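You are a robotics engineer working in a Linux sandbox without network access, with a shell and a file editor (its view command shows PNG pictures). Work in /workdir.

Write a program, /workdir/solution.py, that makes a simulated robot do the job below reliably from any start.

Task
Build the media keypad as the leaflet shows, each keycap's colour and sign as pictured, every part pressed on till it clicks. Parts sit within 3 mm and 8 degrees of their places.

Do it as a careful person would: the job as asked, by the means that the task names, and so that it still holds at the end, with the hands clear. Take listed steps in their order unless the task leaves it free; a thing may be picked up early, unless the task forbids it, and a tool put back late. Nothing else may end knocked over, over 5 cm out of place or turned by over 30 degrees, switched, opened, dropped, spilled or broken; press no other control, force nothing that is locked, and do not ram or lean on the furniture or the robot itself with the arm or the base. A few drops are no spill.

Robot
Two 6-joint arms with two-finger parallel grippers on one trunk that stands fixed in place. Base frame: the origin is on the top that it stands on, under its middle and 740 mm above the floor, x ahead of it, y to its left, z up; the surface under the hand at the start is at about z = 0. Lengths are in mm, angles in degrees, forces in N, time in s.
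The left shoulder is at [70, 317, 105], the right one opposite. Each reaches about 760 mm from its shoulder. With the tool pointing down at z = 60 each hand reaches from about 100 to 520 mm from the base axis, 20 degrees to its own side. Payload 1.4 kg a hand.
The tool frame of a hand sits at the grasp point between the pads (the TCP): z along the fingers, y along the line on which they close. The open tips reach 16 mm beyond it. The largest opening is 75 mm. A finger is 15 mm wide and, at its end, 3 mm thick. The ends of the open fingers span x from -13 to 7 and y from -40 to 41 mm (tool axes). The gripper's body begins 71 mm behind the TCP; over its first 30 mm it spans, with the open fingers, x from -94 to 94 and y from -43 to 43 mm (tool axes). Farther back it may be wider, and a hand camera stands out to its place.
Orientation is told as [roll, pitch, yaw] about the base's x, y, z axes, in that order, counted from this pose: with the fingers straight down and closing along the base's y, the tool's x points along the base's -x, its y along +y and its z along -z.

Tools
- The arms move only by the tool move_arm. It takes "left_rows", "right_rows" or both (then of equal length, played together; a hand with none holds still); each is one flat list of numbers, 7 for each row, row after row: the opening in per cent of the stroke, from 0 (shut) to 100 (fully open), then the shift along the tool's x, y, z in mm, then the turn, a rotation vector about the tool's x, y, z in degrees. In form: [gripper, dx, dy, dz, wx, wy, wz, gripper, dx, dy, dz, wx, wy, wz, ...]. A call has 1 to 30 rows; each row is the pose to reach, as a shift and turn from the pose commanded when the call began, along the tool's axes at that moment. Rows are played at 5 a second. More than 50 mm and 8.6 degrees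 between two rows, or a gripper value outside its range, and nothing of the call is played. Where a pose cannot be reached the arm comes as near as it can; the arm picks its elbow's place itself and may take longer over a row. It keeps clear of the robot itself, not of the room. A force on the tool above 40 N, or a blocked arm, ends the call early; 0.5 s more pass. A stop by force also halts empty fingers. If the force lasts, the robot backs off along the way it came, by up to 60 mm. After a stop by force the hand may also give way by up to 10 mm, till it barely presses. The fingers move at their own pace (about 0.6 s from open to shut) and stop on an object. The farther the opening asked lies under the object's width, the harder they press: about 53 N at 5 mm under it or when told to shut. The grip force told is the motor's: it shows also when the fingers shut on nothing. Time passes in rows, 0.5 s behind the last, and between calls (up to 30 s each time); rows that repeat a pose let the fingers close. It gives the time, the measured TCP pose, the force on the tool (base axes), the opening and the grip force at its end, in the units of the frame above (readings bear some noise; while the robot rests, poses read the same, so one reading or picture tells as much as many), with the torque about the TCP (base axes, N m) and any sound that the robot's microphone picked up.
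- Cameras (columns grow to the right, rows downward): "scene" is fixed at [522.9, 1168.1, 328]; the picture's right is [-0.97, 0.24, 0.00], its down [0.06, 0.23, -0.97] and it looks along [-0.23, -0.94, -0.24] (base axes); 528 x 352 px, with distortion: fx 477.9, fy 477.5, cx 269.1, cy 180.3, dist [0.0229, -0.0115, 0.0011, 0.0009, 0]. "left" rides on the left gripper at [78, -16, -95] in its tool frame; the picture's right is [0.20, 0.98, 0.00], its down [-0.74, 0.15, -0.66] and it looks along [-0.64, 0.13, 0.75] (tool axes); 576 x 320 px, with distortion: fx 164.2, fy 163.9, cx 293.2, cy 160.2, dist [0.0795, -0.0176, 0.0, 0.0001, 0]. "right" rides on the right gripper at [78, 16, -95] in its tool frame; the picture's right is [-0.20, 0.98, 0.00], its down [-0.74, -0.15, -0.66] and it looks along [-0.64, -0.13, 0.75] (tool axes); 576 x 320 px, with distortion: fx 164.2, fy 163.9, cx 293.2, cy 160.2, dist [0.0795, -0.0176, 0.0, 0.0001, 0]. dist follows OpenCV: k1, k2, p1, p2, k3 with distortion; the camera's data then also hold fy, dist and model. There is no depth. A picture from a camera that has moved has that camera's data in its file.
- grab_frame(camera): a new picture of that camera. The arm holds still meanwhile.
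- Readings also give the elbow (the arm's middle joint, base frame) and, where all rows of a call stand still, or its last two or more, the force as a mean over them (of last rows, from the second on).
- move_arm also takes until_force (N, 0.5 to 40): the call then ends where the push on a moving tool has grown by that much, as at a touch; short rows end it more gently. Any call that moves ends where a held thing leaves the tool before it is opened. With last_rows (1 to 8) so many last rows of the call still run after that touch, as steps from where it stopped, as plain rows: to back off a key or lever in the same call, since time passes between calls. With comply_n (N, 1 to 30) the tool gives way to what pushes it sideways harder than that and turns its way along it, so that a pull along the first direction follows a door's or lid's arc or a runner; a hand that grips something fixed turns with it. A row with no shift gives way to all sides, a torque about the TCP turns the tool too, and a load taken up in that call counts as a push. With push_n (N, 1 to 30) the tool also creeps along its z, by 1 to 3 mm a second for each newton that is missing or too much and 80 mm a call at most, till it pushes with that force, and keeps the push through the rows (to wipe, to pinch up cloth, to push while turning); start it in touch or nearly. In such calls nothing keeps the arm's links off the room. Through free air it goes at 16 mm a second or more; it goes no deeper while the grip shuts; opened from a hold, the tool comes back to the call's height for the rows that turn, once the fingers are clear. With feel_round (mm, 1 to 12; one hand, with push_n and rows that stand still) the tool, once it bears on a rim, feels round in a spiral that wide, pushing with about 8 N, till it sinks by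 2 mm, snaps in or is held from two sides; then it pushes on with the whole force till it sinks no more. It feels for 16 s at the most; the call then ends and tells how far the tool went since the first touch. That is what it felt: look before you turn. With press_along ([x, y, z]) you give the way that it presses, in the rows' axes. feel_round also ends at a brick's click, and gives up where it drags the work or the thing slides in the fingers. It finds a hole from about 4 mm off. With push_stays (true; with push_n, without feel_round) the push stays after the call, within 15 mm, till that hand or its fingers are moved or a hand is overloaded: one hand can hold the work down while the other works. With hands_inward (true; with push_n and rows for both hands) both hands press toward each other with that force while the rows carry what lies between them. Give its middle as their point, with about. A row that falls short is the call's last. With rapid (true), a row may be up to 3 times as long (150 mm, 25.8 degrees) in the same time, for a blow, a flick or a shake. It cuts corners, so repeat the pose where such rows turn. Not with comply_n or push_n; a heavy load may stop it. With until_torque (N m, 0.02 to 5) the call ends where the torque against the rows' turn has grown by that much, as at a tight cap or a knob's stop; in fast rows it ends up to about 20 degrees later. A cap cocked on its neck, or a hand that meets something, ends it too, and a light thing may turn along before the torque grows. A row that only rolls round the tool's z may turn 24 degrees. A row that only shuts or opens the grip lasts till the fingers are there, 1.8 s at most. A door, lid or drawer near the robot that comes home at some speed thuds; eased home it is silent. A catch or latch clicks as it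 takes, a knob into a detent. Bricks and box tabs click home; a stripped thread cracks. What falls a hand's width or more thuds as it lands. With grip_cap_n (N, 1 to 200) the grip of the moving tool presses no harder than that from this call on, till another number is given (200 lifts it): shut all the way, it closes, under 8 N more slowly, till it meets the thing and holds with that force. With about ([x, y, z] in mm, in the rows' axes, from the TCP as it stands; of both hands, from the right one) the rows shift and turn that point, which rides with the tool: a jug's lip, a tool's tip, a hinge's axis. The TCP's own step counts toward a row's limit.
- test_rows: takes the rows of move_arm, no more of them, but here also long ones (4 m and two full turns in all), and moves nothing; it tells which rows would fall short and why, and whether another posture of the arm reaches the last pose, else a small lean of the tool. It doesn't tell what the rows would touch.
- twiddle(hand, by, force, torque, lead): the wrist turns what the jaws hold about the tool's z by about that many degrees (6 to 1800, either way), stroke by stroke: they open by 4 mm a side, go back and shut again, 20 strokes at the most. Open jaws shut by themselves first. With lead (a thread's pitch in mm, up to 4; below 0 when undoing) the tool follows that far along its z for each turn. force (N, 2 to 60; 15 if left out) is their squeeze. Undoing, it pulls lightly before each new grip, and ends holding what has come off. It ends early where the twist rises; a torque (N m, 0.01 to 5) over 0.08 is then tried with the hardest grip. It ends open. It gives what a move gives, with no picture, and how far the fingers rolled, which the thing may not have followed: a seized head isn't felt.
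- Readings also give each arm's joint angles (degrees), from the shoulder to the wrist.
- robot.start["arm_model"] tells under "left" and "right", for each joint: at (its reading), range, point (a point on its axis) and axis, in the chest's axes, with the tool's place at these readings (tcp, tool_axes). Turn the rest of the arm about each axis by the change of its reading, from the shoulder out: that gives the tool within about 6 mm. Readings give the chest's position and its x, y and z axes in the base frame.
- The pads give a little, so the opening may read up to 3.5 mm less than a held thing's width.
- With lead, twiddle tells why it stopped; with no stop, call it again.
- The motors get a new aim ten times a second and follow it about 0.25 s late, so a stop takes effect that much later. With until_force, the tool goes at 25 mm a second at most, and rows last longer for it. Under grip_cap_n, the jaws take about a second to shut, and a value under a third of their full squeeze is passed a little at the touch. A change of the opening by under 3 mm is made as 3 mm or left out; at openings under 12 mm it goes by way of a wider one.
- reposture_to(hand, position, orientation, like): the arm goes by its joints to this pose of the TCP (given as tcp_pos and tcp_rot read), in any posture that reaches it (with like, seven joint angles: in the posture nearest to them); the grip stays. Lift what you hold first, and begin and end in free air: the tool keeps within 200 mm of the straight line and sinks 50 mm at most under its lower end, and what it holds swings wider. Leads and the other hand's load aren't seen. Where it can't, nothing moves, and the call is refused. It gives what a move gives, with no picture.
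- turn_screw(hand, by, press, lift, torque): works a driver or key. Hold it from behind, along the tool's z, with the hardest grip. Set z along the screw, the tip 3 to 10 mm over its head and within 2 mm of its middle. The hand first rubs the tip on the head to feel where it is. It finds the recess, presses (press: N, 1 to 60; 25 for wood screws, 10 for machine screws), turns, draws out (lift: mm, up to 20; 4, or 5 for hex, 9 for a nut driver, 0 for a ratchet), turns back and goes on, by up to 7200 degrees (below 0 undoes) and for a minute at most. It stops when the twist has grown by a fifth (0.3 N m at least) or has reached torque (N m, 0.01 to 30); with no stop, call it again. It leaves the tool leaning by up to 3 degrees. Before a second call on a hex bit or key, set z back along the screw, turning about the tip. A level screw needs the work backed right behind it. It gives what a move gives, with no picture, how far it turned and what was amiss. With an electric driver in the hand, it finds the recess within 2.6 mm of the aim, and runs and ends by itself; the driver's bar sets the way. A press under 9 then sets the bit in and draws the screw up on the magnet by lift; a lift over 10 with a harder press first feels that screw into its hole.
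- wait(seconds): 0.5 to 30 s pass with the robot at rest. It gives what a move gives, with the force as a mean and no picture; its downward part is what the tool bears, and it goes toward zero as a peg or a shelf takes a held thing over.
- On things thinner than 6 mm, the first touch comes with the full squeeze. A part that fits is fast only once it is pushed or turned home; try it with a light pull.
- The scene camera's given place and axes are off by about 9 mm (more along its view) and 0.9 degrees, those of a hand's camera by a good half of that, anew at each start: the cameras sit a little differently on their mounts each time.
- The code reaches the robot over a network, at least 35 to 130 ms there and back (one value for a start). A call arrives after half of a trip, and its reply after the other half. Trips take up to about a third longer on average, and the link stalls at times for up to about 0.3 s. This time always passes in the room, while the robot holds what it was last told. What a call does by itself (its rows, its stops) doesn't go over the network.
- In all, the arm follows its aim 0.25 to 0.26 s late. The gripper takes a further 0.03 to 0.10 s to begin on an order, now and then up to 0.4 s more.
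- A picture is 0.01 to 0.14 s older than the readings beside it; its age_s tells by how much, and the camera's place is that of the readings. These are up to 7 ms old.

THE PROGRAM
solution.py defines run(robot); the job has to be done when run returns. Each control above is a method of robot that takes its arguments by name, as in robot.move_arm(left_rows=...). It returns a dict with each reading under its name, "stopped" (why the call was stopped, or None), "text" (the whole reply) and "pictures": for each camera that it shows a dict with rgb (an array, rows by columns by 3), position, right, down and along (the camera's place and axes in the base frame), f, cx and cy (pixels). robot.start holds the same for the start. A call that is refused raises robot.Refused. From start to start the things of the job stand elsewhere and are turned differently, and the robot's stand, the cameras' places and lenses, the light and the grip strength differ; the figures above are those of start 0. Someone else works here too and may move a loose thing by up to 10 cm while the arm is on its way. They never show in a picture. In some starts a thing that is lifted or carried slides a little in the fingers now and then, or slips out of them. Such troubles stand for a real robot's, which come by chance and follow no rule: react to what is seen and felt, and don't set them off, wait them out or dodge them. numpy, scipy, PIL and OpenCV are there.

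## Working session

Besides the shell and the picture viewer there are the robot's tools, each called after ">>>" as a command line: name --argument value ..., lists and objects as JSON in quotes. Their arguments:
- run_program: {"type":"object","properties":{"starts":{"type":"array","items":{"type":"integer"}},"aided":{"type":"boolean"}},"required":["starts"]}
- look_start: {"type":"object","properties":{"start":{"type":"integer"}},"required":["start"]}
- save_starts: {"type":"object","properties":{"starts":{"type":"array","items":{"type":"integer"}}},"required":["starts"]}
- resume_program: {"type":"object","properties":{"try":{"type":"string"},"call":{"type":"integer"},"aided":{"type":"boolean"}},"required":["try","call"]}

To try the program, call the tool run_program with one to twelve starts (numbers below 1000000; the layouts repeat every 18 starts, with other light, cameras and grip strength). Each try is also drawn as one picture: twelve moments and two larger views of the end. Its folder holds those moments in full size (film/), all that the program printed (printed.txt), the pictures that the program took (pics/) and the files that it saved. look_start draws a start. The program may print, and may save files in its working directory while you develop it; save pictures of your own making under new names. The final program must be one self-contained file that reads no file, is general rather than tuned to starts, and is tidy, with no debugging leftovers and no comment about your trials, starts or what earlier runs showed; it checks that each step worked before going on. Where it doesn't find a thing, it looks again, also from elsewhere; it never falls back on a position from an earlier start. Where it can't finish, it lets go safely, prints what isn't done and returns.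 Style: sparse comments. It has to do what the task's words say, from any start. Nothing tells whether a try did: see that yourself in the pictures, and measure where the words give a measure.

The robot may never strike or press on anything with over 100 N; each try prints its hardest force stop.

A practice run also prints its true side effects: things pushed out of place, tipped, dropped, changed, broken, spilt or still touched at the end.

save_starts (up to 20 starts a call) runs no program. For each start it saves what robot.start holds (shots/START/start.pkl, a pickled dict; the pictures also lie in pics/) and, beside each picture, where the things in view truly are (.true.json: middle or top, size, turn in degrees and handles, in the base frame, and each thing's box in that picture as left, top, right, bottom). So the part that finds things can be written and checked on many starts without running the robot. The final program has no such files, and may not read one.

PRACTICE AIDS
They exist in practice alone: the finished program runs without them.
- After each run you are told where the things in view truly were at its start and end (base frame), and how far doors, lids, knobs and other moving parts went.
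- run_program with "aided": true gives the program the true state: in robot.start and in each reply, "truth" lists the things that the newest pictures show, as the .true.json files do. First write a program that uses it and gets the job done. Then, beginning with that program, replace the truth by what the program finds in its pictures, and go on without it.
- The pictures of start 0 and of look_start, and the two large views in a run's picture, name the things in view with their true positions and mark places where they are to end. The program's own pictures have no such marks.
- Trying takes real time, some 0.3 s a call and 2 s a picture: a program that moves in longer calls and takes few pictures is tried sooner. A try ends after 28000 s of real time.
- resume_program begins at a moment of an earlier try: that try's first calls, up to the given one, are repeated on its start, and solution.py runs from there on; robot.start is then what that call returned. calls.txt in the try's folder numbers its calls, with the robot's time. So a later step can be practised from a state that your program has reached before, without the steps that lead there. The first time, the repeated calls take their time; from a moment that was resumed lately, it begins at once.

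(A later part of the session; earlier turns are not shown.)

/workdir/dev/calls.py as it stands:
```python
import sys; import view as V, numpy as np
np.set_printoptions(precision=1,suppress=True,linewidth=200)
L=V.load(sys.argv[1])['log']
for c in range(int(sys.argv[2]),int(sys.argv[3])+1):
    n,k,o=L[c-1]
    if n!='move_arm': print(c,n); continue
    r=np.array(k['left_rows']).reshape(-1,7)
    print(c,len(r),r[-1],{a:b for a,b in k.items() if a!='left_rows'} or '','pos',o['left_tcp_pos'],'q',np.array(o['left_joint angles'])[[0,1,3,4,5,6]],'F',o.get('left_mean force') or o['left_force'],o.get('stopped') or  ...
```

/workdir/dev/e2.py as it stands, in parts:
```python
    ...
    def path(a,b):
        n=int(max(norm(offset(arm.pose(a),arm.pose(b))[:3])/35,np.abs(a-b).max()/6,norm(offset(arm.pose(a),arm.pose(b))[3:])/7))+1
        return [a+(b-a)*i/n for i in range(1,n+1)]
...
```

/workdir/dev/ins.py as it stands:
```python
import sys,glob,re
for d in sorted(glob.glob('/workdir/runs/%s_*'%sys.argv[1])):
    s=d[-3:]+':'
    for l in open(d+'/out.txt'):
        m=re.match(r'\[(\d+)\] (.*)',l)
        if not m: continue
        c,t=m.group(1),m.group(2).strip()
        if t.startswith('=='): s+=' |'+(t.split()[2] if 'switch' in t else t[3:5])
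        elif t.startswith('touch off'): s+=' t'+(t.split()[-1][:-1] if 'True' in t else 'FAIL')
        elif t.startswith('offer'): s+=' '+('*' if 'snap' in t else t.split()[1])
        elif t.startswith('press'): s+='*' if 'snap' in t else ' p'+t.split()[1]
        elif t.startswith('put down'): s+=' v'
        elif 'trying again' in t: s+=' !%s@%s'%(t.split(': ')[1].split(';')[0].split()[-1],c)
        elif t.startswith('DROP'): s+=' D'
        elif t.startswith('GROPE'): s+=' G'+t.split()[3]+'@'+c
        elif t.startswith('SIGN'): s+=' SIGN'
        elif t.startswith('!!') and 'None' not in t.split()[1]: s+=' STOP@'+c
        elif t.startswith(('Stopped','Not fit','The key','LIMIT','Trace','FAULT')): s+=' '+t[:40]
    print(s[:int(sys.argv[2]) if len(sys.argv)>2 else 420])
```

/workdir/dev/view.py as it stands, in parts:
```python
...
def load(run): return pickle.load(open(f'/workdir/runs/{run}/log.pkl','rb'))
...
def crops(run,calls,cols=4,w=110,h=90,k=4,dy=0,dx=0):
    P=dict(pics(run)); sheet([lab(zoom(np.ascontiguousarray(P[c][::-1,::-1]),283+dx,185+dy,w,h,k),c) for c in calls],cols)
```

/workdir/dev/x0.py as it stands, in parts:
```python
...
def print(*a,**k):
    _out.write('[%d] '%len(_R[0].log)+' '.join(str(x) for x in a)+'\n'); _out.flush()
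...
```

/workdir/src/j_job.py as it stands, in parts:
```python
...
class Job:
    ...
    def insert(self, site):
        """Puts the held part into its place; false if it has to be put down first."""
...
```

>>> run_program --starts '[336,337,338,339,340,341]' --aided true

```text
start 336: the program ran to its end; ended at 1247 s after 753 calls; force stops 0; side effects: none; picture: runs/065_start336/film.png
truly, at the start (base frame, mm): keypad case middle [390.0, 297.0, 14.0], turned -43.0 degrees; key switch middle [606.0, 482.0, 8.0], turned 6.0 degrees; key switch middle [568.0, 407.0, 8.0], turned -165.0 degrees; key switch middle [513.0, 398.0, 8.0], turned 64.0 degrees; key switch middle [402.0, 468.0, 8.0], turned -146.0 degrees; key switch middle [375.0, 443.0, 8.0], turned -155.0 degrees; key switch middle [516.0, 579.0, 8.0], turned 154.0 degrees; blue keycap middle [156.0, 198.0, 9.0], turned -133.0 degrees; green keycap middle [224.0, 201.0, 9.0], turned -133.0 degrees; purple keycap middle [124.0, 163.0, 9.0], turned -133.0 degrees; yellow keycap middle [159.0, 130.0, 9.0], turned -133.0 degrees; red keycap middle [189.0, 233.0, 9.0], turned -133.0 degrees; white keycap middle [192.0, 165.0, 9.0], turned -133.0 degrees; display module middle [449.0, 500.0, 11.0], turned -11.0 degrees; copper knob middle [108.0, 110.0, 12.0], turned -133.0 degrees; keypad leaflet middle [455.0, 65.0, 133.0], turned -127.0 degrees
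truly, at the end (base frame, mm): keypad case middle [389.0, 297.0, 14.0], turned -43.0 degrees; key switch middle [373.0, 286.0, 19.0], turned 48.0 degrees; key switch middle [359.0, 299.0, 19.0], turned 137.0 degrees; key switch middle [399.0, 314.0, 19.0], turned 48.0 degrees; key switch middle [385.0, 327.0, 19.0], turned -133.0 degrees; key switch middle [371.0, 339.0, 19.0], turned 47.0 degrees; key switch middle [345.0, 311.0, 19.0], turned 47.0 degrees; blue keycap middle [156.0, 198.0, 9.0], turned -133.0 degrees; green keycap middle [224.0, 201.0, 9.0], turned -133.0 degrees; purple keycap middle [124.0, 163.0, 9.0], turned -133.0 degrees; yellow keycap middle [159.0, 130.0, 9.0], turned -133.0 degrees; red keycap middle [189.0, 233.0, 9.0], turned -133.0 degrees; white keycap middle [192.0, 165.0, 9.0], turned -133.0 degrees; display module middle [449.0, 500.0, 11.0], turned -11.0 degrees; copper knob middle [108.0, 110.0, 12.0], turned -133.0 degrees; keypad leaflet middle [455.0, 65.0, 133.0], turned -127.0 degrees

start 337: the program ran to its end; ended at 921 s after 529 calls; force stops 0; side effects: none; picture: runs/065_start337/film.png
truly, at the start (base frame, mm): keypad case middle [292.0, 302.0, 14.0], turned -24.0 degrees; key switch middle [618.0, 446.0, 8.0], turned 127.0 degrees; key switch middle [517.0, 391.0, 8.0], turned 48.0 degrees; key switch middle [641.0, 473.0, 8.0], turned -106.0 degrees; key switch middle [471.0, 355.0, 8.0], turned -159.0 degrees; key switch middle [566.0, 557.0, 8.0], turned 73.0 degrees; key switch middle [509.0, 574.0, 8.0], turned -163.0 degrees; blue keycap middle [137.0, 195.0, 9.0], turned -136.0 degrees; green keycap middle [205.0, 194.0, 9.0], turned -136.0 degrees; purple keycap middle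 [103.0, 162.0, 9.0], turned -136.0 degrees; yellow keycap middle [136.0, 127.0, 9.0], turned -136.0 degrees; red keycap middle [172.0, 229.0, 9.0], turned -136.0 degrees; white keycap middle [171.0, 161.0, 9.0], turned -136.0 degrees; display module middle [420.0, 370.0, 6.0], turned -120.0 degrees; copper knob middle [84.0, 110.0, 12.0], turned -136.0 degrees; switch holder middle [495.0, 467.0, 6.0], turned -135.0 degrees
truly, at the end (base frame, mm): keypad case middle [292.0, 302.0, 14.0], turned -24.0 degrees; key switch middle [277.0, 315.0, 25.0], turned -24.0 degrees; key switch middle [279.0, 329.0, 19.0], turned -24.0 degrees; key switch middle [641.0, 473.0, 8.0], turned -106.0 degrees; key switch middle [261.0, 336.0, 19.0], turned 156.0 degrees; key switch middle [246.0, 302.0, 19.0], turned -24.0 degrees; key switch middle [296.0, 321.0, 19.0], turned -114.0 degrees; blue keycap middle [137.0, 195.0, 9.0], turned -136.0 degrees; green keycap middle [205.0, 194.0, 9.0], turned -136.0 degrees; purple keycap middle [103.0, 162.0, 9.0], turned -136.0 degrees; yellow keycap middle [136.0, 127.0, 9.0], turned -136.0 degrees; red keycap middle [172.0, 229.0, 9.0], turned -136.0 degrees; white keycap middle [171.0, 161.0, 9.0], turned -136.0 degrees; display module middle [420.0, 370.0, 6.0], turned -120.0 degrees; copper knob middle [84.0, 110.0, 12.0], turned -136.0 degrees; keycap tray middle [137.0, 161.0, 5.0], turned -136.0 degrees

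start 338: the program ran to its end; ended at 1114 s after 679 calls; force stops 0; side effects: none; picture: runs/065_start338/film.png
truly, at the start (base frame, mm): keypad case middle [341.0, 358.0, 14.0], turned -37.0 degrees; key switch middle [644.0, 429.0, 8.0], turned 112.0 degrees; key switch middle [605.0, 461.0, 8.0], turned 2.0 degrees; key switch middle [532.0, 470.0, 14.0], turned -135.0 degrees; key switch middle [461.0, 518.0, 8.0], turned 39.0 degrees; key switch middle [498.0, 561.0, 8.0], turned -95.0 degrees; key switch middle [511.0, 388.0, 8.0], turned 44.0 degrees; blue keycap middle [172.0, 225.0, 9.0], turned -132.0 degrees; green keycap middle [240.0, 228.0, 9.0], turned -132.0 degrees; purple keycap middle [140.0, 189.0, 9.0], turned -132.0 degrees; yellow keycap middle [176.0, 157.0, 9.0], turned -132.0 degrees; red keycap middle [205.0, 260.0, 9.0], turned -132.0 degrees; white keycap middle [208.0, 192.0, 9.0], turned -132.0 degrees; display module middle [568.0, 634.0, 6.0], turned 131.0 degrees; copper knob middle [124.0, 136.0, 12.0], turned -132.0 degrees; keycap tray middle [174.0, 191.0, 5.0], turned -132.0 degrees
truly, at the end (base frame, mm): keypad case middle [341.0, 358.0, 14.0], turned -37.0 degrees; key switch middle [326.0, 345.0, 19.0], turned 54.0 degrees; key switch middle [311.0, 357.0, 19.0], turned -36.0 degrees; key switch middle [349.0, 376.0, 19.0], turned 53.0 degrees; key switch middle [319.0, 398.0, 19.0], turned -127.0 degrees; key switch middle [296.0, 368.0, 19.0], turned -37.0 degrees; key switch middle [334.0, 387.0, 19.0], turned -37.0 degrees; blue keycap middle [172.0, 225.0, 9.0], turned -132.0 degrees; green keycap middle [240.0, 228.0, 9.0], turned -132.0 degrees; purple keycap middle [140.0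, 189.0, 9.0], turned -132.0 degrees; yellow keycap middle [176.0, 157.0, 9.0], turned -132.0 degrees; red keycap middle [205.0, 260.0, 9.0], turned -132.0 degrees; white keycap middle [372.0, 218.0, 5.0], turned -108.0 degrees; display module middle [568.0, 634.0, 6.0], turned 131.0 degrees; copper knob middle [124.0, 136.0, 12.0], turned -132.0 degrees; keycap tray middle [174.0, 191.0, 5.0], turned -132.0 degrees

start 339: the program ran to its end; ended at 1366 s after 858 calls; force stops 0; side effects: none; picture: runs/065_start339/film.png
truly, at the start (base frame, mm): keypad case middle [375.0, 267.0, 14.0], turned -7.0 degrees; key switch middle [594.0, 443.0, 8.0], turned -104.0 degrees; key switch middle [577.0, 376.0, 8.0], turned 165.0 degrees; key switch middle [616.0, 497.0, 8.0], turned -16.0 degrees; key switch middle [528.0, 589.0, 8.0], turned 108.0 degrees; key switch middle [484.0, 370.0, 8.0], turned 33.0 degrees; key switch middle [443.0, 504.0, 8.0], turned 101.0 degrees; blue keycap middle [143.0, 173.0, 9.0], turned -130.0 degrees; green keycap middle [211.0, 179.0, 9.0], turned -130.0 degrees; purple keycap middle [113.0, 136.0, 9.0], turned -130.0 degrees; yellow keycap middle [150.0, 105.0, 9.0], turned -130.0 degrees; red keycap middle [174.0, 210.0, 9.0], turned -130.0 degrees; white keycap middle [180.0, 142.0, 9.0], turned -130.0 degrees; display module middle [373.0, 448.0, 6.0], turned -83.0 degrees; copper knob middle [99.0, 82.0, 12.0], turned -130.0 degrees; keypad leaflet middle [488.0, 28.0, 133.0], turned -132.0 degrees
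truly, at the end (base frame, mm): keypad case middle [375.0, 268.0, 14.0], turned -8.0 degrees; key switch middle [331.0, 255.0, 19.0], turned -98.0 degrees; key switch middle [369.0, 250.0, 19.0], turned -97.0 degrees; key switch middle [350.0, 253.0, 19.0], turned -98.0 degrees; key switch middle [355.0, 290.0, 19.0], turned 83.0 degrees; key switch middle [336.0, 293.0, 19.0], turned 82.0 degrees; key switch middle [374.0, 288.0, 19.0], turned -98.0 degrees; blue keycap middle [143.0, 173.0, 9.0], turned -130.0 degrees; purple keycap middle [113.0, 136.0, 9.0], turned -130.0 degrees; yellow keycap middle [150.0, 105.0, 9.0], turned -130.0 degrees; white keycap middle [185.0, 140.0, 9.0], turned -128.0 degrees; display module middle [373.0, 448.0, 6.0], turned -83.0 degrees; copper knob middle [99.0, 82.0, 12.0], turned -130.0 degrees; keypad leaflet middle [488.0, 28.0, 133.0], turned -132.0 degrees; keycap tray middle [146.0, 139.0, 5.0], turned -130.0 degrees; switch holder middle [495.0, 466.0, 6.0], turned -135.0 degrees

start 340: the program ran to its end; ended at 556 s after 358 calls; force stops 0; side effects: none; picture: runs/065_start340/film.png
truly, at the start (base frame, mm): keypad case middle [304.0, 298.0, 14.0], turned 39.0 degrees; key switch middle [595.0, 423.0, 8.0], turned -90.0 degrees; key switch middle [589.0, 593.0, 8.0], turned -112.0 degrees; key switch middle [559.0, 385.0, 8.0], turned 58.0 degrees; key switch middle [389.0, 412.0, 8.0], turned -88.0 degrees; key switch middle [417.0, 382.0, 8.0], turned 146.0 degrees; key switch middle [481.0, 356.0, 8.0], turned -151.0 degrees; blue keycap middle [149.0, 196.0, 9.0], turned -131.0 degrees; green keycap middle [217.0, 201.0, 9.0], turned -131.0 degrees; purple keycap middle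 [117.0, 160.0, 9.0], turned -131.0 degrees; yellow keycap middle [153.0, 129.0, 9.0], turned -131.0 degrees; red keycap middle [181.0, 232.0, 9.0], turned -131.0 degrees; white keycap middle [185.0, 165.0, 9.0], turned -131.0 degrees; display module middle [444.0, 416.0, 14.0], turned -135.0 degrees; copper knob middle [102.0, 107.0, 12.0], turned -131.0 degrees; switch holder middle [495.0, 467.0, 6.0], turned -135.0 degrees
truly, at the end (base frame, mm): keypad case middle [304.0, 298.0, 14.0], turned 39.0 degrees; key switch middle [595.0, 423.0, 8.0], turned -90.0 degrees; key switch middle [589.0, 593.0, 8.0], turned -112.0 degrees; key switch middle [283.0, 257.0, 20.0], turned -51.0 degrees; key switch middle [259.0, 286.0, 19.0], turned -51.0 degrees; key switch middle [274.0, 298.0, 19.0], turned 40.0 degrees; key switch middle [288.0, 310.0, 19.0], turned -50.0 degrees; blue keycap middle [149.0, 196.0, 9.0], turned -131.0 degrees; green keycap middle [217.0, 201.0, 9.0], turned -131.0 degrees; purple keycap middle [117.0, 160.0, 9.0], turned -131.0 degrees; yellow keycap middle [153.0, 129.0, 9.0], turned -131.0 degrees; red keycap middle [181.0, 232.0, 9.0], turned -131.0 degrees; white keycap middle [185.0, 165.0, 9.0], turned -131.0 degrees; display module middle [444.0, 416.0, 14.0], turned -135.0 degrees; copper knob middle [102.0, 107.0, 12.0], turned -131.0 degrees; keycap tray middle [151.0, 162.0, 5.0], turned -131.0 degrees

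start 341: the program ran to its end; ended at 1476 s after 903 calls; force stops 0; side effects: none; picture: runs/065_start341/film.png
truly, at the start (base frame, mm): keypad case middle [367.0, 319.0, 14.0], turned -87.0 degrees; key switch middle [621.0, 452.0, 8.0], turned -111.0 degrees; key switch middle [673.0, 498.0, 8.0], turned 43.0 degrees; key switch middle [617.0, 497.0, 8.0], turned -39.0 degrees; key switch middle [544.0, 611.0, 8.0], turned 108.0 degrees; key switch middle [467.0, 531.0, 8.0], turned 169.0 degrees; key switch middle [533.0, 422.0, 9.0], turned 132.0 degrees; blue keycap middle [175.0, 209.0, 9.0], turned -133.0 degrees; green keycap middle [243.0, 211.0, 9.0], turned -133.0 degrees; purple keycap middle [143.0, 174.0, 9.0], turned -133.0 degrees; yellow keycap middle [178.0, 141.0, 9.0], turned -133.0 degrees; red keycap middle [208.0, 244.0, 9.0], turned -133.0 degrees; white keycap middle [211.0, 176.0, 9.0], turned -133.0 degrees; display module middle [449.0, 421.0, 9.0], turned -125.0 degrees; copper knob middle [126.0, 121.0, 12.0], turned -133.0 degrees; keycap tray middle [177.0, 175.0, 5.0], turned -133.0 degrees
truly, at the end (base frame, mm): keypad case middle [374.0, 322.0, 14.0], turned -91.0 degrees; key switch middle [393.0, 326.0, 19.0], turned -91.0 degrees; key switch middle [355.0, 326.0, 20.0], turned 90.0 degrees; key switch middle [355.0, 345.0, 19.0], turned -1.0 degrees; key switch middle [355.0, 364.0, 19.0], turned -89.0 degrees; key switch middle [393.0, 364.0, 19.0], turned -91.0 degrees; key switch middle [393.0, 345.0, 19.0], turned -90.0 degrees; blue keycap middle [175.0, 209.0, 9.0], turned -133.0 degrees; green keycap middle [243.0, 211.0, 9.0], turned -133.0 degrees; purple keycap middle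 [143.0, 174.0, 9.0], turned -133.0 degrees; yellow keycap middle [178.0, 141.0, 9.0], turned -133.0 degrees; red keycap middle [208.0, 244.0, 9.0], turned -133.0 degrees; white keycap middle [211.0, 176.0, 9.0], turned -133.0 degrees; display module middle [449.0, 422.0, 9.0], turned -124.0 degrees; copper knob middle [126.0, 121.0, 12.0], turned -133.0 degrees; keycap tray middle [177.0, 175.0, 5.0], turned -133.0 degrees
```

```bash
cd /workdir && sed -i "s/        elif t.startswith('SIGN')/        elif t.startswith('DROP'): s+=' D'\n        elif t.startswith('GROPE'): s+=' G'+t.split()[3]+'@'+c\n        elif t.startswith('SIGN')/" dev/ins.py && python dev/ins.py 065 1200
```

```text
336: |1 t-0.3 1.4* |2 t-0.3 D !out@94 !was@104 G10.1@110 !out@111 v !was@140 G0.0@147 t-0.1 0.6* |3 t0.7 1.1* |4 v t-0.1 D !out@276 !was@286 G0.4@292 !was@303 G5.0@309 !out@310 !was@317 G2.9@324 !out@325 !was@332 G4.3@338 !out@339 !was@346 G1.1@353 v t-0.2 1.2* |5 v tFAIL tFAIL !way@501 v !nothing@529 v v t-0.8 D !out@604 v t-0.2 1.2* |6 t-0.4 D !out@688 v t-0.4 0.7* The keypad is built.
337: |1 t-1.6 D !out@45 v t-2.2 1.0* |2 t-1.3 3.4* |3 v t-1.6 D !out@203 v t-1.7 0.8* |4 v t-1.4 0.8* |5 v t-1.7 D !out@370 !was@378 G9.9@387 !out@388 !was@402 G0.0@411 !was@420 G10.5@429 !out@430 !was@439 G9.9@447 !out@448 !was@462 G0.3@470 !was@479 G9.9@488 !out@489 !was@498 G10.2@506 !out@507 !was@516 G9.5@526 !out@527 Stopped: the switch 5 could not be fitte Not fitted: switch 5, switch 6
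338: |1 t-0.2 D !out@48 v t-0.7 1.0* |2 t-0.7 D !out@128 v t-0.8 1.4* |3 t0.2 0.8* |4 v t-1.1 D !out@290 !was@298 G11.3@305 !out@306 !was@315 G0.0@323 v STOP@355 !out@355 t-0.5 6.0 6.2 6.0 6.3 6.0 6.2 6.2 6.2 6.1 6.4 v t-1.0 0.9* |5 !nothing@532 v t-1.0 0.8* |6 v t-1.2 D !out@639 t-1.2 0.5* The keypad is built.
339: |1 t-1.2 0.7* |2 t-0.6 D !out@95 !was@102 G11.6@108 !out@109 !was@116 G11.2@123 !out@124 !was@131 G11.0@138 !out@139 !was@146 G0.0@152 v t-1.6 1.0* |3 v tFAIL tFAIL tFAIL v G15.8@312 v v t-0.8 D !out@369 v t-1.2 1.2* |4 t-1.0 0.9* |5 v t-1.2 D !out@522 !was@530 G20.6@536 v !nothing@559 v t-1.1 6.3 1.1* |6 !was@642 G11.0@648 !out@649 !was@656 G11.6@662 !out@663 !was@670 G0.0@677 t-1.5 D !out@732 !was@740 G15.4@748 v t-1.9 1.6 pFalse !heard@788 !was@799 G14.6@806 v t-1.5 1.0* The keypad is built.
340: |1 v t-0.2 0.8* |2 t0.2 D !out@95 !was@103 G0.0@110 t-0.1 1.1* |3 !was@165 t0.4 0.9* |4 v t0.1 D !out@254 pFalse pFalse pFalse pFalse pFalse pFalse pFalse pFalse pFalse pFalse pFalse pFalse pFalse pFalse Stopped: the switch 4 could not be fitte Not fitted: switch 4, switch 5, switch 6
341: |1 t-1.3 0.9* |2 v t-0.3 D !out@116 STOP@145 !there@145 v !out@148 !was@160 tFAIL t-0.9 1.3* |3 v t0.6 1.0* |4 v t-0.2 D !out@336 v t-0.6 0.9* |5 !was@430 !was@440 v t-0.4 D !out@497 t4.2 4.0 3.6 3.9 3.3 pFalse !heard@573 v t-0.4 0.9* |6 v v t-0.9 D !out@707 pFalse t5.4 4.3 4.7 4.4 4.9 4.9 5.0 5.3 4.5 4.5 STOP@824 !out@824 pFalse pFalse pFalse pFalse pFalse pFalse pFalse pFalse pFalse pFalse pFalse Stopped: the switch 6 could not be fitte Not fitted: switch 6
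```

```bash
cd /workdir && show(){ awk -v a=$2 -v b=$3 '{n=substr($1,2,length($1)-2)+0; if(n>=a&&n<=b)print}' runs/065_start$1/out.txt | grep -v "track\|hold step" | cut -c1-190; echo; }; show 340 250 285; python dev/calls.py 065_start340 260 268; show 337 366 412; python dev/calls.py 065_start337 383 388
```

```text
[250] DROP [-2.2 -2.6 5.1 -13.9 -5.2 10.5]
[254] switch 4: it slipped out; trying again
[256]   examine [285.6 253.2 19.1] y40 t0 m0.57 fl(16.8, True) lean0 moved 11.4 key sw[283 257 20] y-51 t0;
[256]   stands in place
[259]   press False 
[263]   examine [285.7 254.3 18.9] y40 t0 m0.70 fl(16.8, True) lean0 moved 1.1 key sw[283 257 20] y-51 t0;
[263]   stands in place
[266]   press False 
[270]   examine [285.7 253.9 18.7] y42 t0 m0.68 fl(16.8, True) lean0 moved 0.4 key sw[283 257 20] y-51 t0;
[270]   stands in place
[273]   press False 
[277]   examine [284.7 254.0 18.8] y41 t0 m0.58 fl(16.8, True) lean0 moved 0.9 key sw[283 257 20] y-51 t0;
[277]   stands in place
[280]   press False 
[284]   examine [284.4 253.9 18.8] y40 t0 m0.63 fl(16.8, True) lean0 moved 0.3 key sw[283 257 20] y-51 t0;
[284]   stands in place

260 1 [ 74.7  -4.6   0.5 -15.7  -0.   -0.8  -0. ] {'grip_cap_n': 25} pos [305.0, 250.7, 66.6] q [ 12.6  -2.6 119.7  53.4  91.6  -0.8] F [-0.4, 0.4, -1.0]  
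261 10 [ 74.7  23.5   1.9   1.1  -4.7  11.3 -53. ] {'grip_cap_n': 25} pos [283.8, 256.0, 63.7] q [  4.5   0.  118.7  62.6  91.5  43.9] F [0.9, -0.2, -0.7]  
262 2 [74.7  1.8  3.5 18.9 -0.1  0.3  0.3] {'grip_cap_n': 25} pos [284.1, 259.4, 49.8] q [  3.7   0.7 121.3  59.   91.4  43.3] F [0.1, -1.2, 1.0]  
263 grab_frame
264 3 [ 74.7  -3.1  -2.6 -10.6   1.1  -1.1  -0. ] {'grip_cap_n': 25} pos [283.3, 259.1, 51.0] q [  3.8   0.4 121.3  59.3  91.4  43.3] F [0.46, -0.01, -0.8]  
265 5 [ 0.   1.7  1.2  3.9 -0.7  0.4 -0. ] {'grip_cap_n': 25} pos [283.3, 258.1, 51.8] q [  4.    0.2 121.3  59.4  91.4  43.5] F [-0.14, 0.13, -0.2]  
266 3 [69.7 -0.2  1.3  2.  -0.4  0.4  0. ] {'grip_cap_n': 25} pos [283.3, 259.6, 51.7] q [  3.7   0.2 121.3  59.4  91.4  43.4] F [-0.39, -0.21, -0.26]  
267 1 [ 74.7  -1.4  -0.9 -17.5   0.5  -0.6   0. ] {'grip_cap_n': 25} pos [282.5, 259.6, 62.9] q [  3.7   0.1 118.8  62.8  91.4  43.4] F [-0.2, 0.1, -0.8]  
268 2 [74.7  2.  -3.4 -2.6  0.5 -0.5 -0.3] {'grip_cap_n': 25} pos [284.5, 258.0, 67.4] q [  4.   -0.9 118.6  62.7  91.4  43.8] F [-0.1, 0.4, -1.0]  
[366] DROP [-1.7 -3.1 11.9 13.1 -19.4 -11.3]
[370] switch 5: it slipped out; trying again
[372]   examine None key sw[246 301 19] y-24 t0;
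[374]   examine None key sw[246 301 19] y-24 t0;
[376]   examine None key sw[246 301 19] y-24 t0;
[378] found tray [135 154 46]
[378] switch 5: it is not where it was; trying again
[382]      settled tip [0.1 1.0 9.4] F0
[383]   feel 14.3 F17
[386]      eased tip [-0.5 3.0 3.8] F0
[387]   GROPE True w 9.9 key sw[277 314 25] y-22 t79; key sw[279 328 19] y-23 t0; key sw[261 336 19] y156 t0; key sw[246 301 19] y-24 t0; key sw[296 321 19] y-114 t0;
[387]      groped part [1.4 1.3 16.1] t1 F-1
[388] switch 5: it slipped out; trying again
[391]   examine None key sw[246 301 19] y-24 t0;
[393]   examine None key sw[246 301 19] y-24 t0;
[395]   examine [274.4 311.4 24.9] y158 t79 m0.83 fl(16.8, False) lean0 moved 27.7 key sw[246 301 19] y-24 t0;
[399]   examine None key sw[277 314 25] y-22 t79; key sw[279 328 19] y-23 t0; key sw[296 321 19] y-114 t0;
[402] found tray [135 154 46]
[402] switch 5: it is not where it was; trying again
[406]      settled tip [-0.1 -0.1 9.7] F0
[407]   feel 14.0 F17
[410]      eased tip [-1.0 2.3 3.6] F1
[411]   GROPE False w 0.0 key sw[277 314 25] y-22 t79; key sw[279 328 19] y-23 t0; key sw[261 336 19] y156 t0; key sw[246 301 19] y-24 t0;
[411]      groped tip [0.0 0.2 4.2] F-0

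383 8 [50.7 -0.1  0.1 24.5  0.1  0.2  0. ] {'grip_cap_n': 25} pos [264.5, 297.9, 46.6] q [  5.3  -4.1 126.5  56.4  90.2 -21.5] F [0.5, -1.69, 17.47]  
384 3 [ 50.7  -0.    0.1 -11.7   0.    0.    0. ] {'grip_cap_n': 25} pos [264.4, 298.1, 47.3] q [  5.3  -4.2 126.5  56.6  90.3 -21.6] F [0.23, -1.61, 8.45]  
385 3 [50.7 -0.   0.1 -5.7  0.   0.   0. ] {'grip_cap_n': 25} pos [264.1, 298.1, 47.7] q [  5.2  -4.2 126.4  56.7  90.2 -21.6] F [0.11, -0.83, 3.45]  
386 3 [50.7  0.   0.  -2.3  0.   0.   0. ] {'grip_cap_n': 25} pos [263.8, 297.9, 47.8] q [  5.2  -4.2 126.4  56.9  90.1 -21.6] F [-0.82, -0.53, 0.3]  
387 5 [ 0.  -4.   0.5 -3.1 -0.2 -1.2 -0.2] {'grip_cap_n': 25} pos [264.8, 295.3, 49.2] q [  5.3  -4.2 126.   57.1  89.5 -21.4] F [-0.34, -0.22, -0.63]  
388 5 [  0.   -0.6   0.1 -10.7  -0.2  -0.5   0. ] {'grip_cap_n': 25} pos [264.5, 295.5, 57.0] q [  5.3  -4.9 124.7  58.9  89.4 -21.4] F [-0.12, -0.1, -1.13]  
```

```bash
cd /workdir && python - <<'E'
import sys; sys.path.insert(0,'dev')
import view as V
for r,cs in (('065_start340',(265,272)),('065_start337',(387,411)),('065_start339',(108,123,312,536))):
    L=V.load(r)['log']; print([(L[c-1][2]['left_width'],L[c-1][2]['left_grip_force']) for c in cs])
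V.crops('065_start337',[372,374,376,391,393,395,399,415],4,w=200,h=200,k=2,dy=30)
E
```

```text
[(28.3, 0.0), (28.3, 0.1)]
[(9.9, 0.0), (0.0, 1.9)]
[(11.6, 0.0), (11.2, 0.2), (15.8, 19.4), (20.6, 22.5)]Traceback (most recent call last):
  File "<stdin>", line 5, in <module>
  File "/workdir/dev/view.py", line 24, in crops
    P=dict(pics(run)); sheet([lab(zoom(np.ascontiguousarray(P[c][::-1,::-1]),283+dx,185+dy,w,h,k),c) for c in calls],cols)
                                                            ~^^^
KeyError: 415
```

View /workdir/dev/v.png

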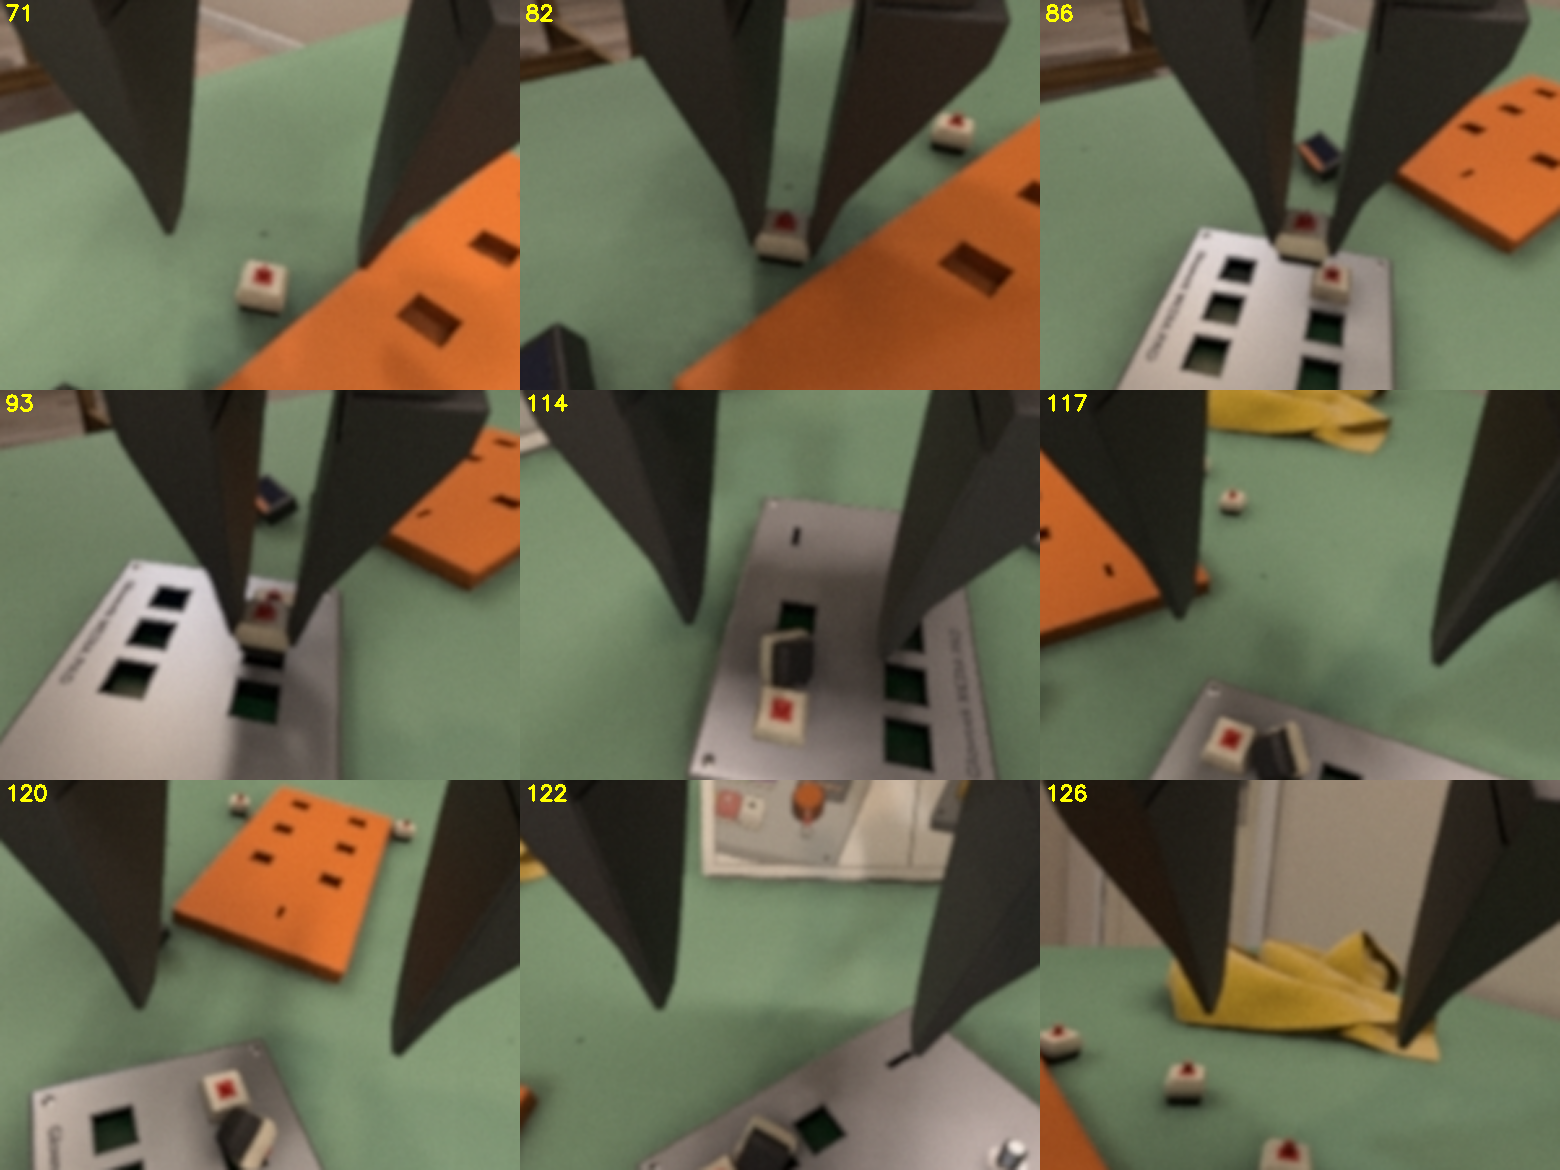

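```bash
cd /workdir; python - <<'E'
import sys; sys.path.insert(0,'dev')
import view as V
V.crops('065_start337',[372,374,376,391,393,395,399],4,w=190,h=170,k=2,dy=25)
E
cat src/d_view.py | sed -n 1,140p | grep -n "def hide" -A62
```

```text
72:    def hide(self, pieces, pose, margin=0):
73-        self.valid = self.valid * (1 - cv2.dilate(self.outline(pieces, pose), np.ones((2 * margin + 1,) * 2, np.uint8)))
74-
75-    def discount_cloth(self):
76-        """Takes a yellow thing that is too large for a keycap for bare ground."""
77-        rays = self.lens.rays @ self.pose[:3, :3].T
78-        width = self.pose[2, 3] / np.maximum(-rays[..., 2], 0.1) / self.lens.f
79-        yellow = (self.looks["other"] > 0.5) & (tones(blur(self.rgb, 0.6))[1] > 0.27)
80-        yellow = cv2.morphologyEx(np.uint8(yellow), cv2.MORPH_OPEN, np.ones((3, 3), np.uint8))
81-        labels = cv2.connectedComponents(yellow)[1]
82-        cloth = np.float32(np.bincount(labels.ravel(), (yellow * width ** 2).ravel())[labels] > 1800)
83-        self.looks = dict(self.looks, table=np.maximum(self.looks["table"], cloth),
84-                          **{look: self.looks[look] * (1 - cloth) for look in ("other", "yellow", "copper")})
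85-
86-    def discount_metal(self, area, holes, darkest):
87-        """Takes what has the usual hue of a metal area, and the dark of its holes, for bare ground, and gives it."""
88-        warm, yellowish, bright = tones(blur(self.rgb, 0.6))
89-        metal = area * self.valid * self.looks["grey"] > 0.8
90-        if metal.sum() <= 200:
91-            return 0 * bright
92-        warmer, yellower = warm - np.median(warm[metal]), yellowish - np.median(yellowish[metal])
93-        ivory = self.looks["white"] * ramp(yellower, 0.005, 0.015)
94-        light = ramp(bright / np.median(bright[metal]), darkest, darkest + 0.12)
95-        bare = area * ramp(-np.hypot(warmer, yellower), -0.04, -0.02) * light * (1 - ivory)
96-        bare = np.maximum(bare, holes * ramp(-bright, -110, -80) * ramp(-warm, -0.1, -0.04))
97-        self.looks = dict(self.looks, tray=np.where(area, bare, self.looks["tray"]),
98-                          dull=np.maximum(bare, self.looks["dull"]),
99-                          **{look: self.looks[look] * (1 - bare) for look in ("other", "grey", "black", "white")})
100-        return bare
101-
102-
103-def border(z, w, d, count=6):
104-    corners = np.array(oblong(z, w, d))
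105-    return np.vstack([np.linspace(a, b, count, endpoint=False) for a, b in zip(corners, np.roll(corners, 1, 0))])
106-
107-
108-def search(views, probes, centre, radius, cell, yaws):
109-    """The places on the table where probes (look, weight, points) fit the views, best first, with scores up to 1."""
110-    pad = int(max(np.linalg.norm(np.array(points)[:, :2], axis=1).max() for _, _, points in probes) / cell) + 2
111-    half = int(radius / cell)
112-    steps = np.arange(-half - pad, half + pad + 1) * cell
113-    x, y = np.meshgrid(centre[0] + steps, centre[1] + steps, indexing="ij")
114-    maps, seen, taps = {}, {}, []
115-    for look, weight, points in probes:
116-        for point in points:
117-            z = round(point[2])
118-            if (look, z) not in maps:
119-                grid = np.dstack([x, y, np.full_like(x, z)])
120-                if z not in seen:
121-                    seen[z] = sum(v.sample(v.valid, grid) for v in views)
122-                total = sum(v.sample((2 * v.looks[look] - 1) * v.valid, grid) for v in views)
123-                maps[look, z] = blur(total / np.maximum(seen[z], 1), 0.5), np.minimum(seen[z], 1)
124-            taps.append((*maps[look, z], weight / len(points), point))
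125-    size, spots = 2 * half + 1, np.array([tap[3] for tap in taps])
126-    scores, whole = np.zeros((len(yaws), size, size), np.float32), sum(abs(weight) for _, weight, _ in probes)
127-    for score, yaw in zip(scores, yaws):
128-        shown = np.zeros_like(score)
129-        cells = np.round(place(spin(0, 0, yaw), spots) / cell).astype(int) + pad
130-        for (image, mask, weight, _), (i, j, _) in zip(taps, cells):
131-            score += weight * image[i:i + size, j:j + size]
132-            shown += abs(weight) * mask[i:i + size, j:j + size]
133-        score /= 0.25 * whole + 0.75 * np.maximum(shown, 0.3 * whole)
134-    near = int(14 / cell)
```

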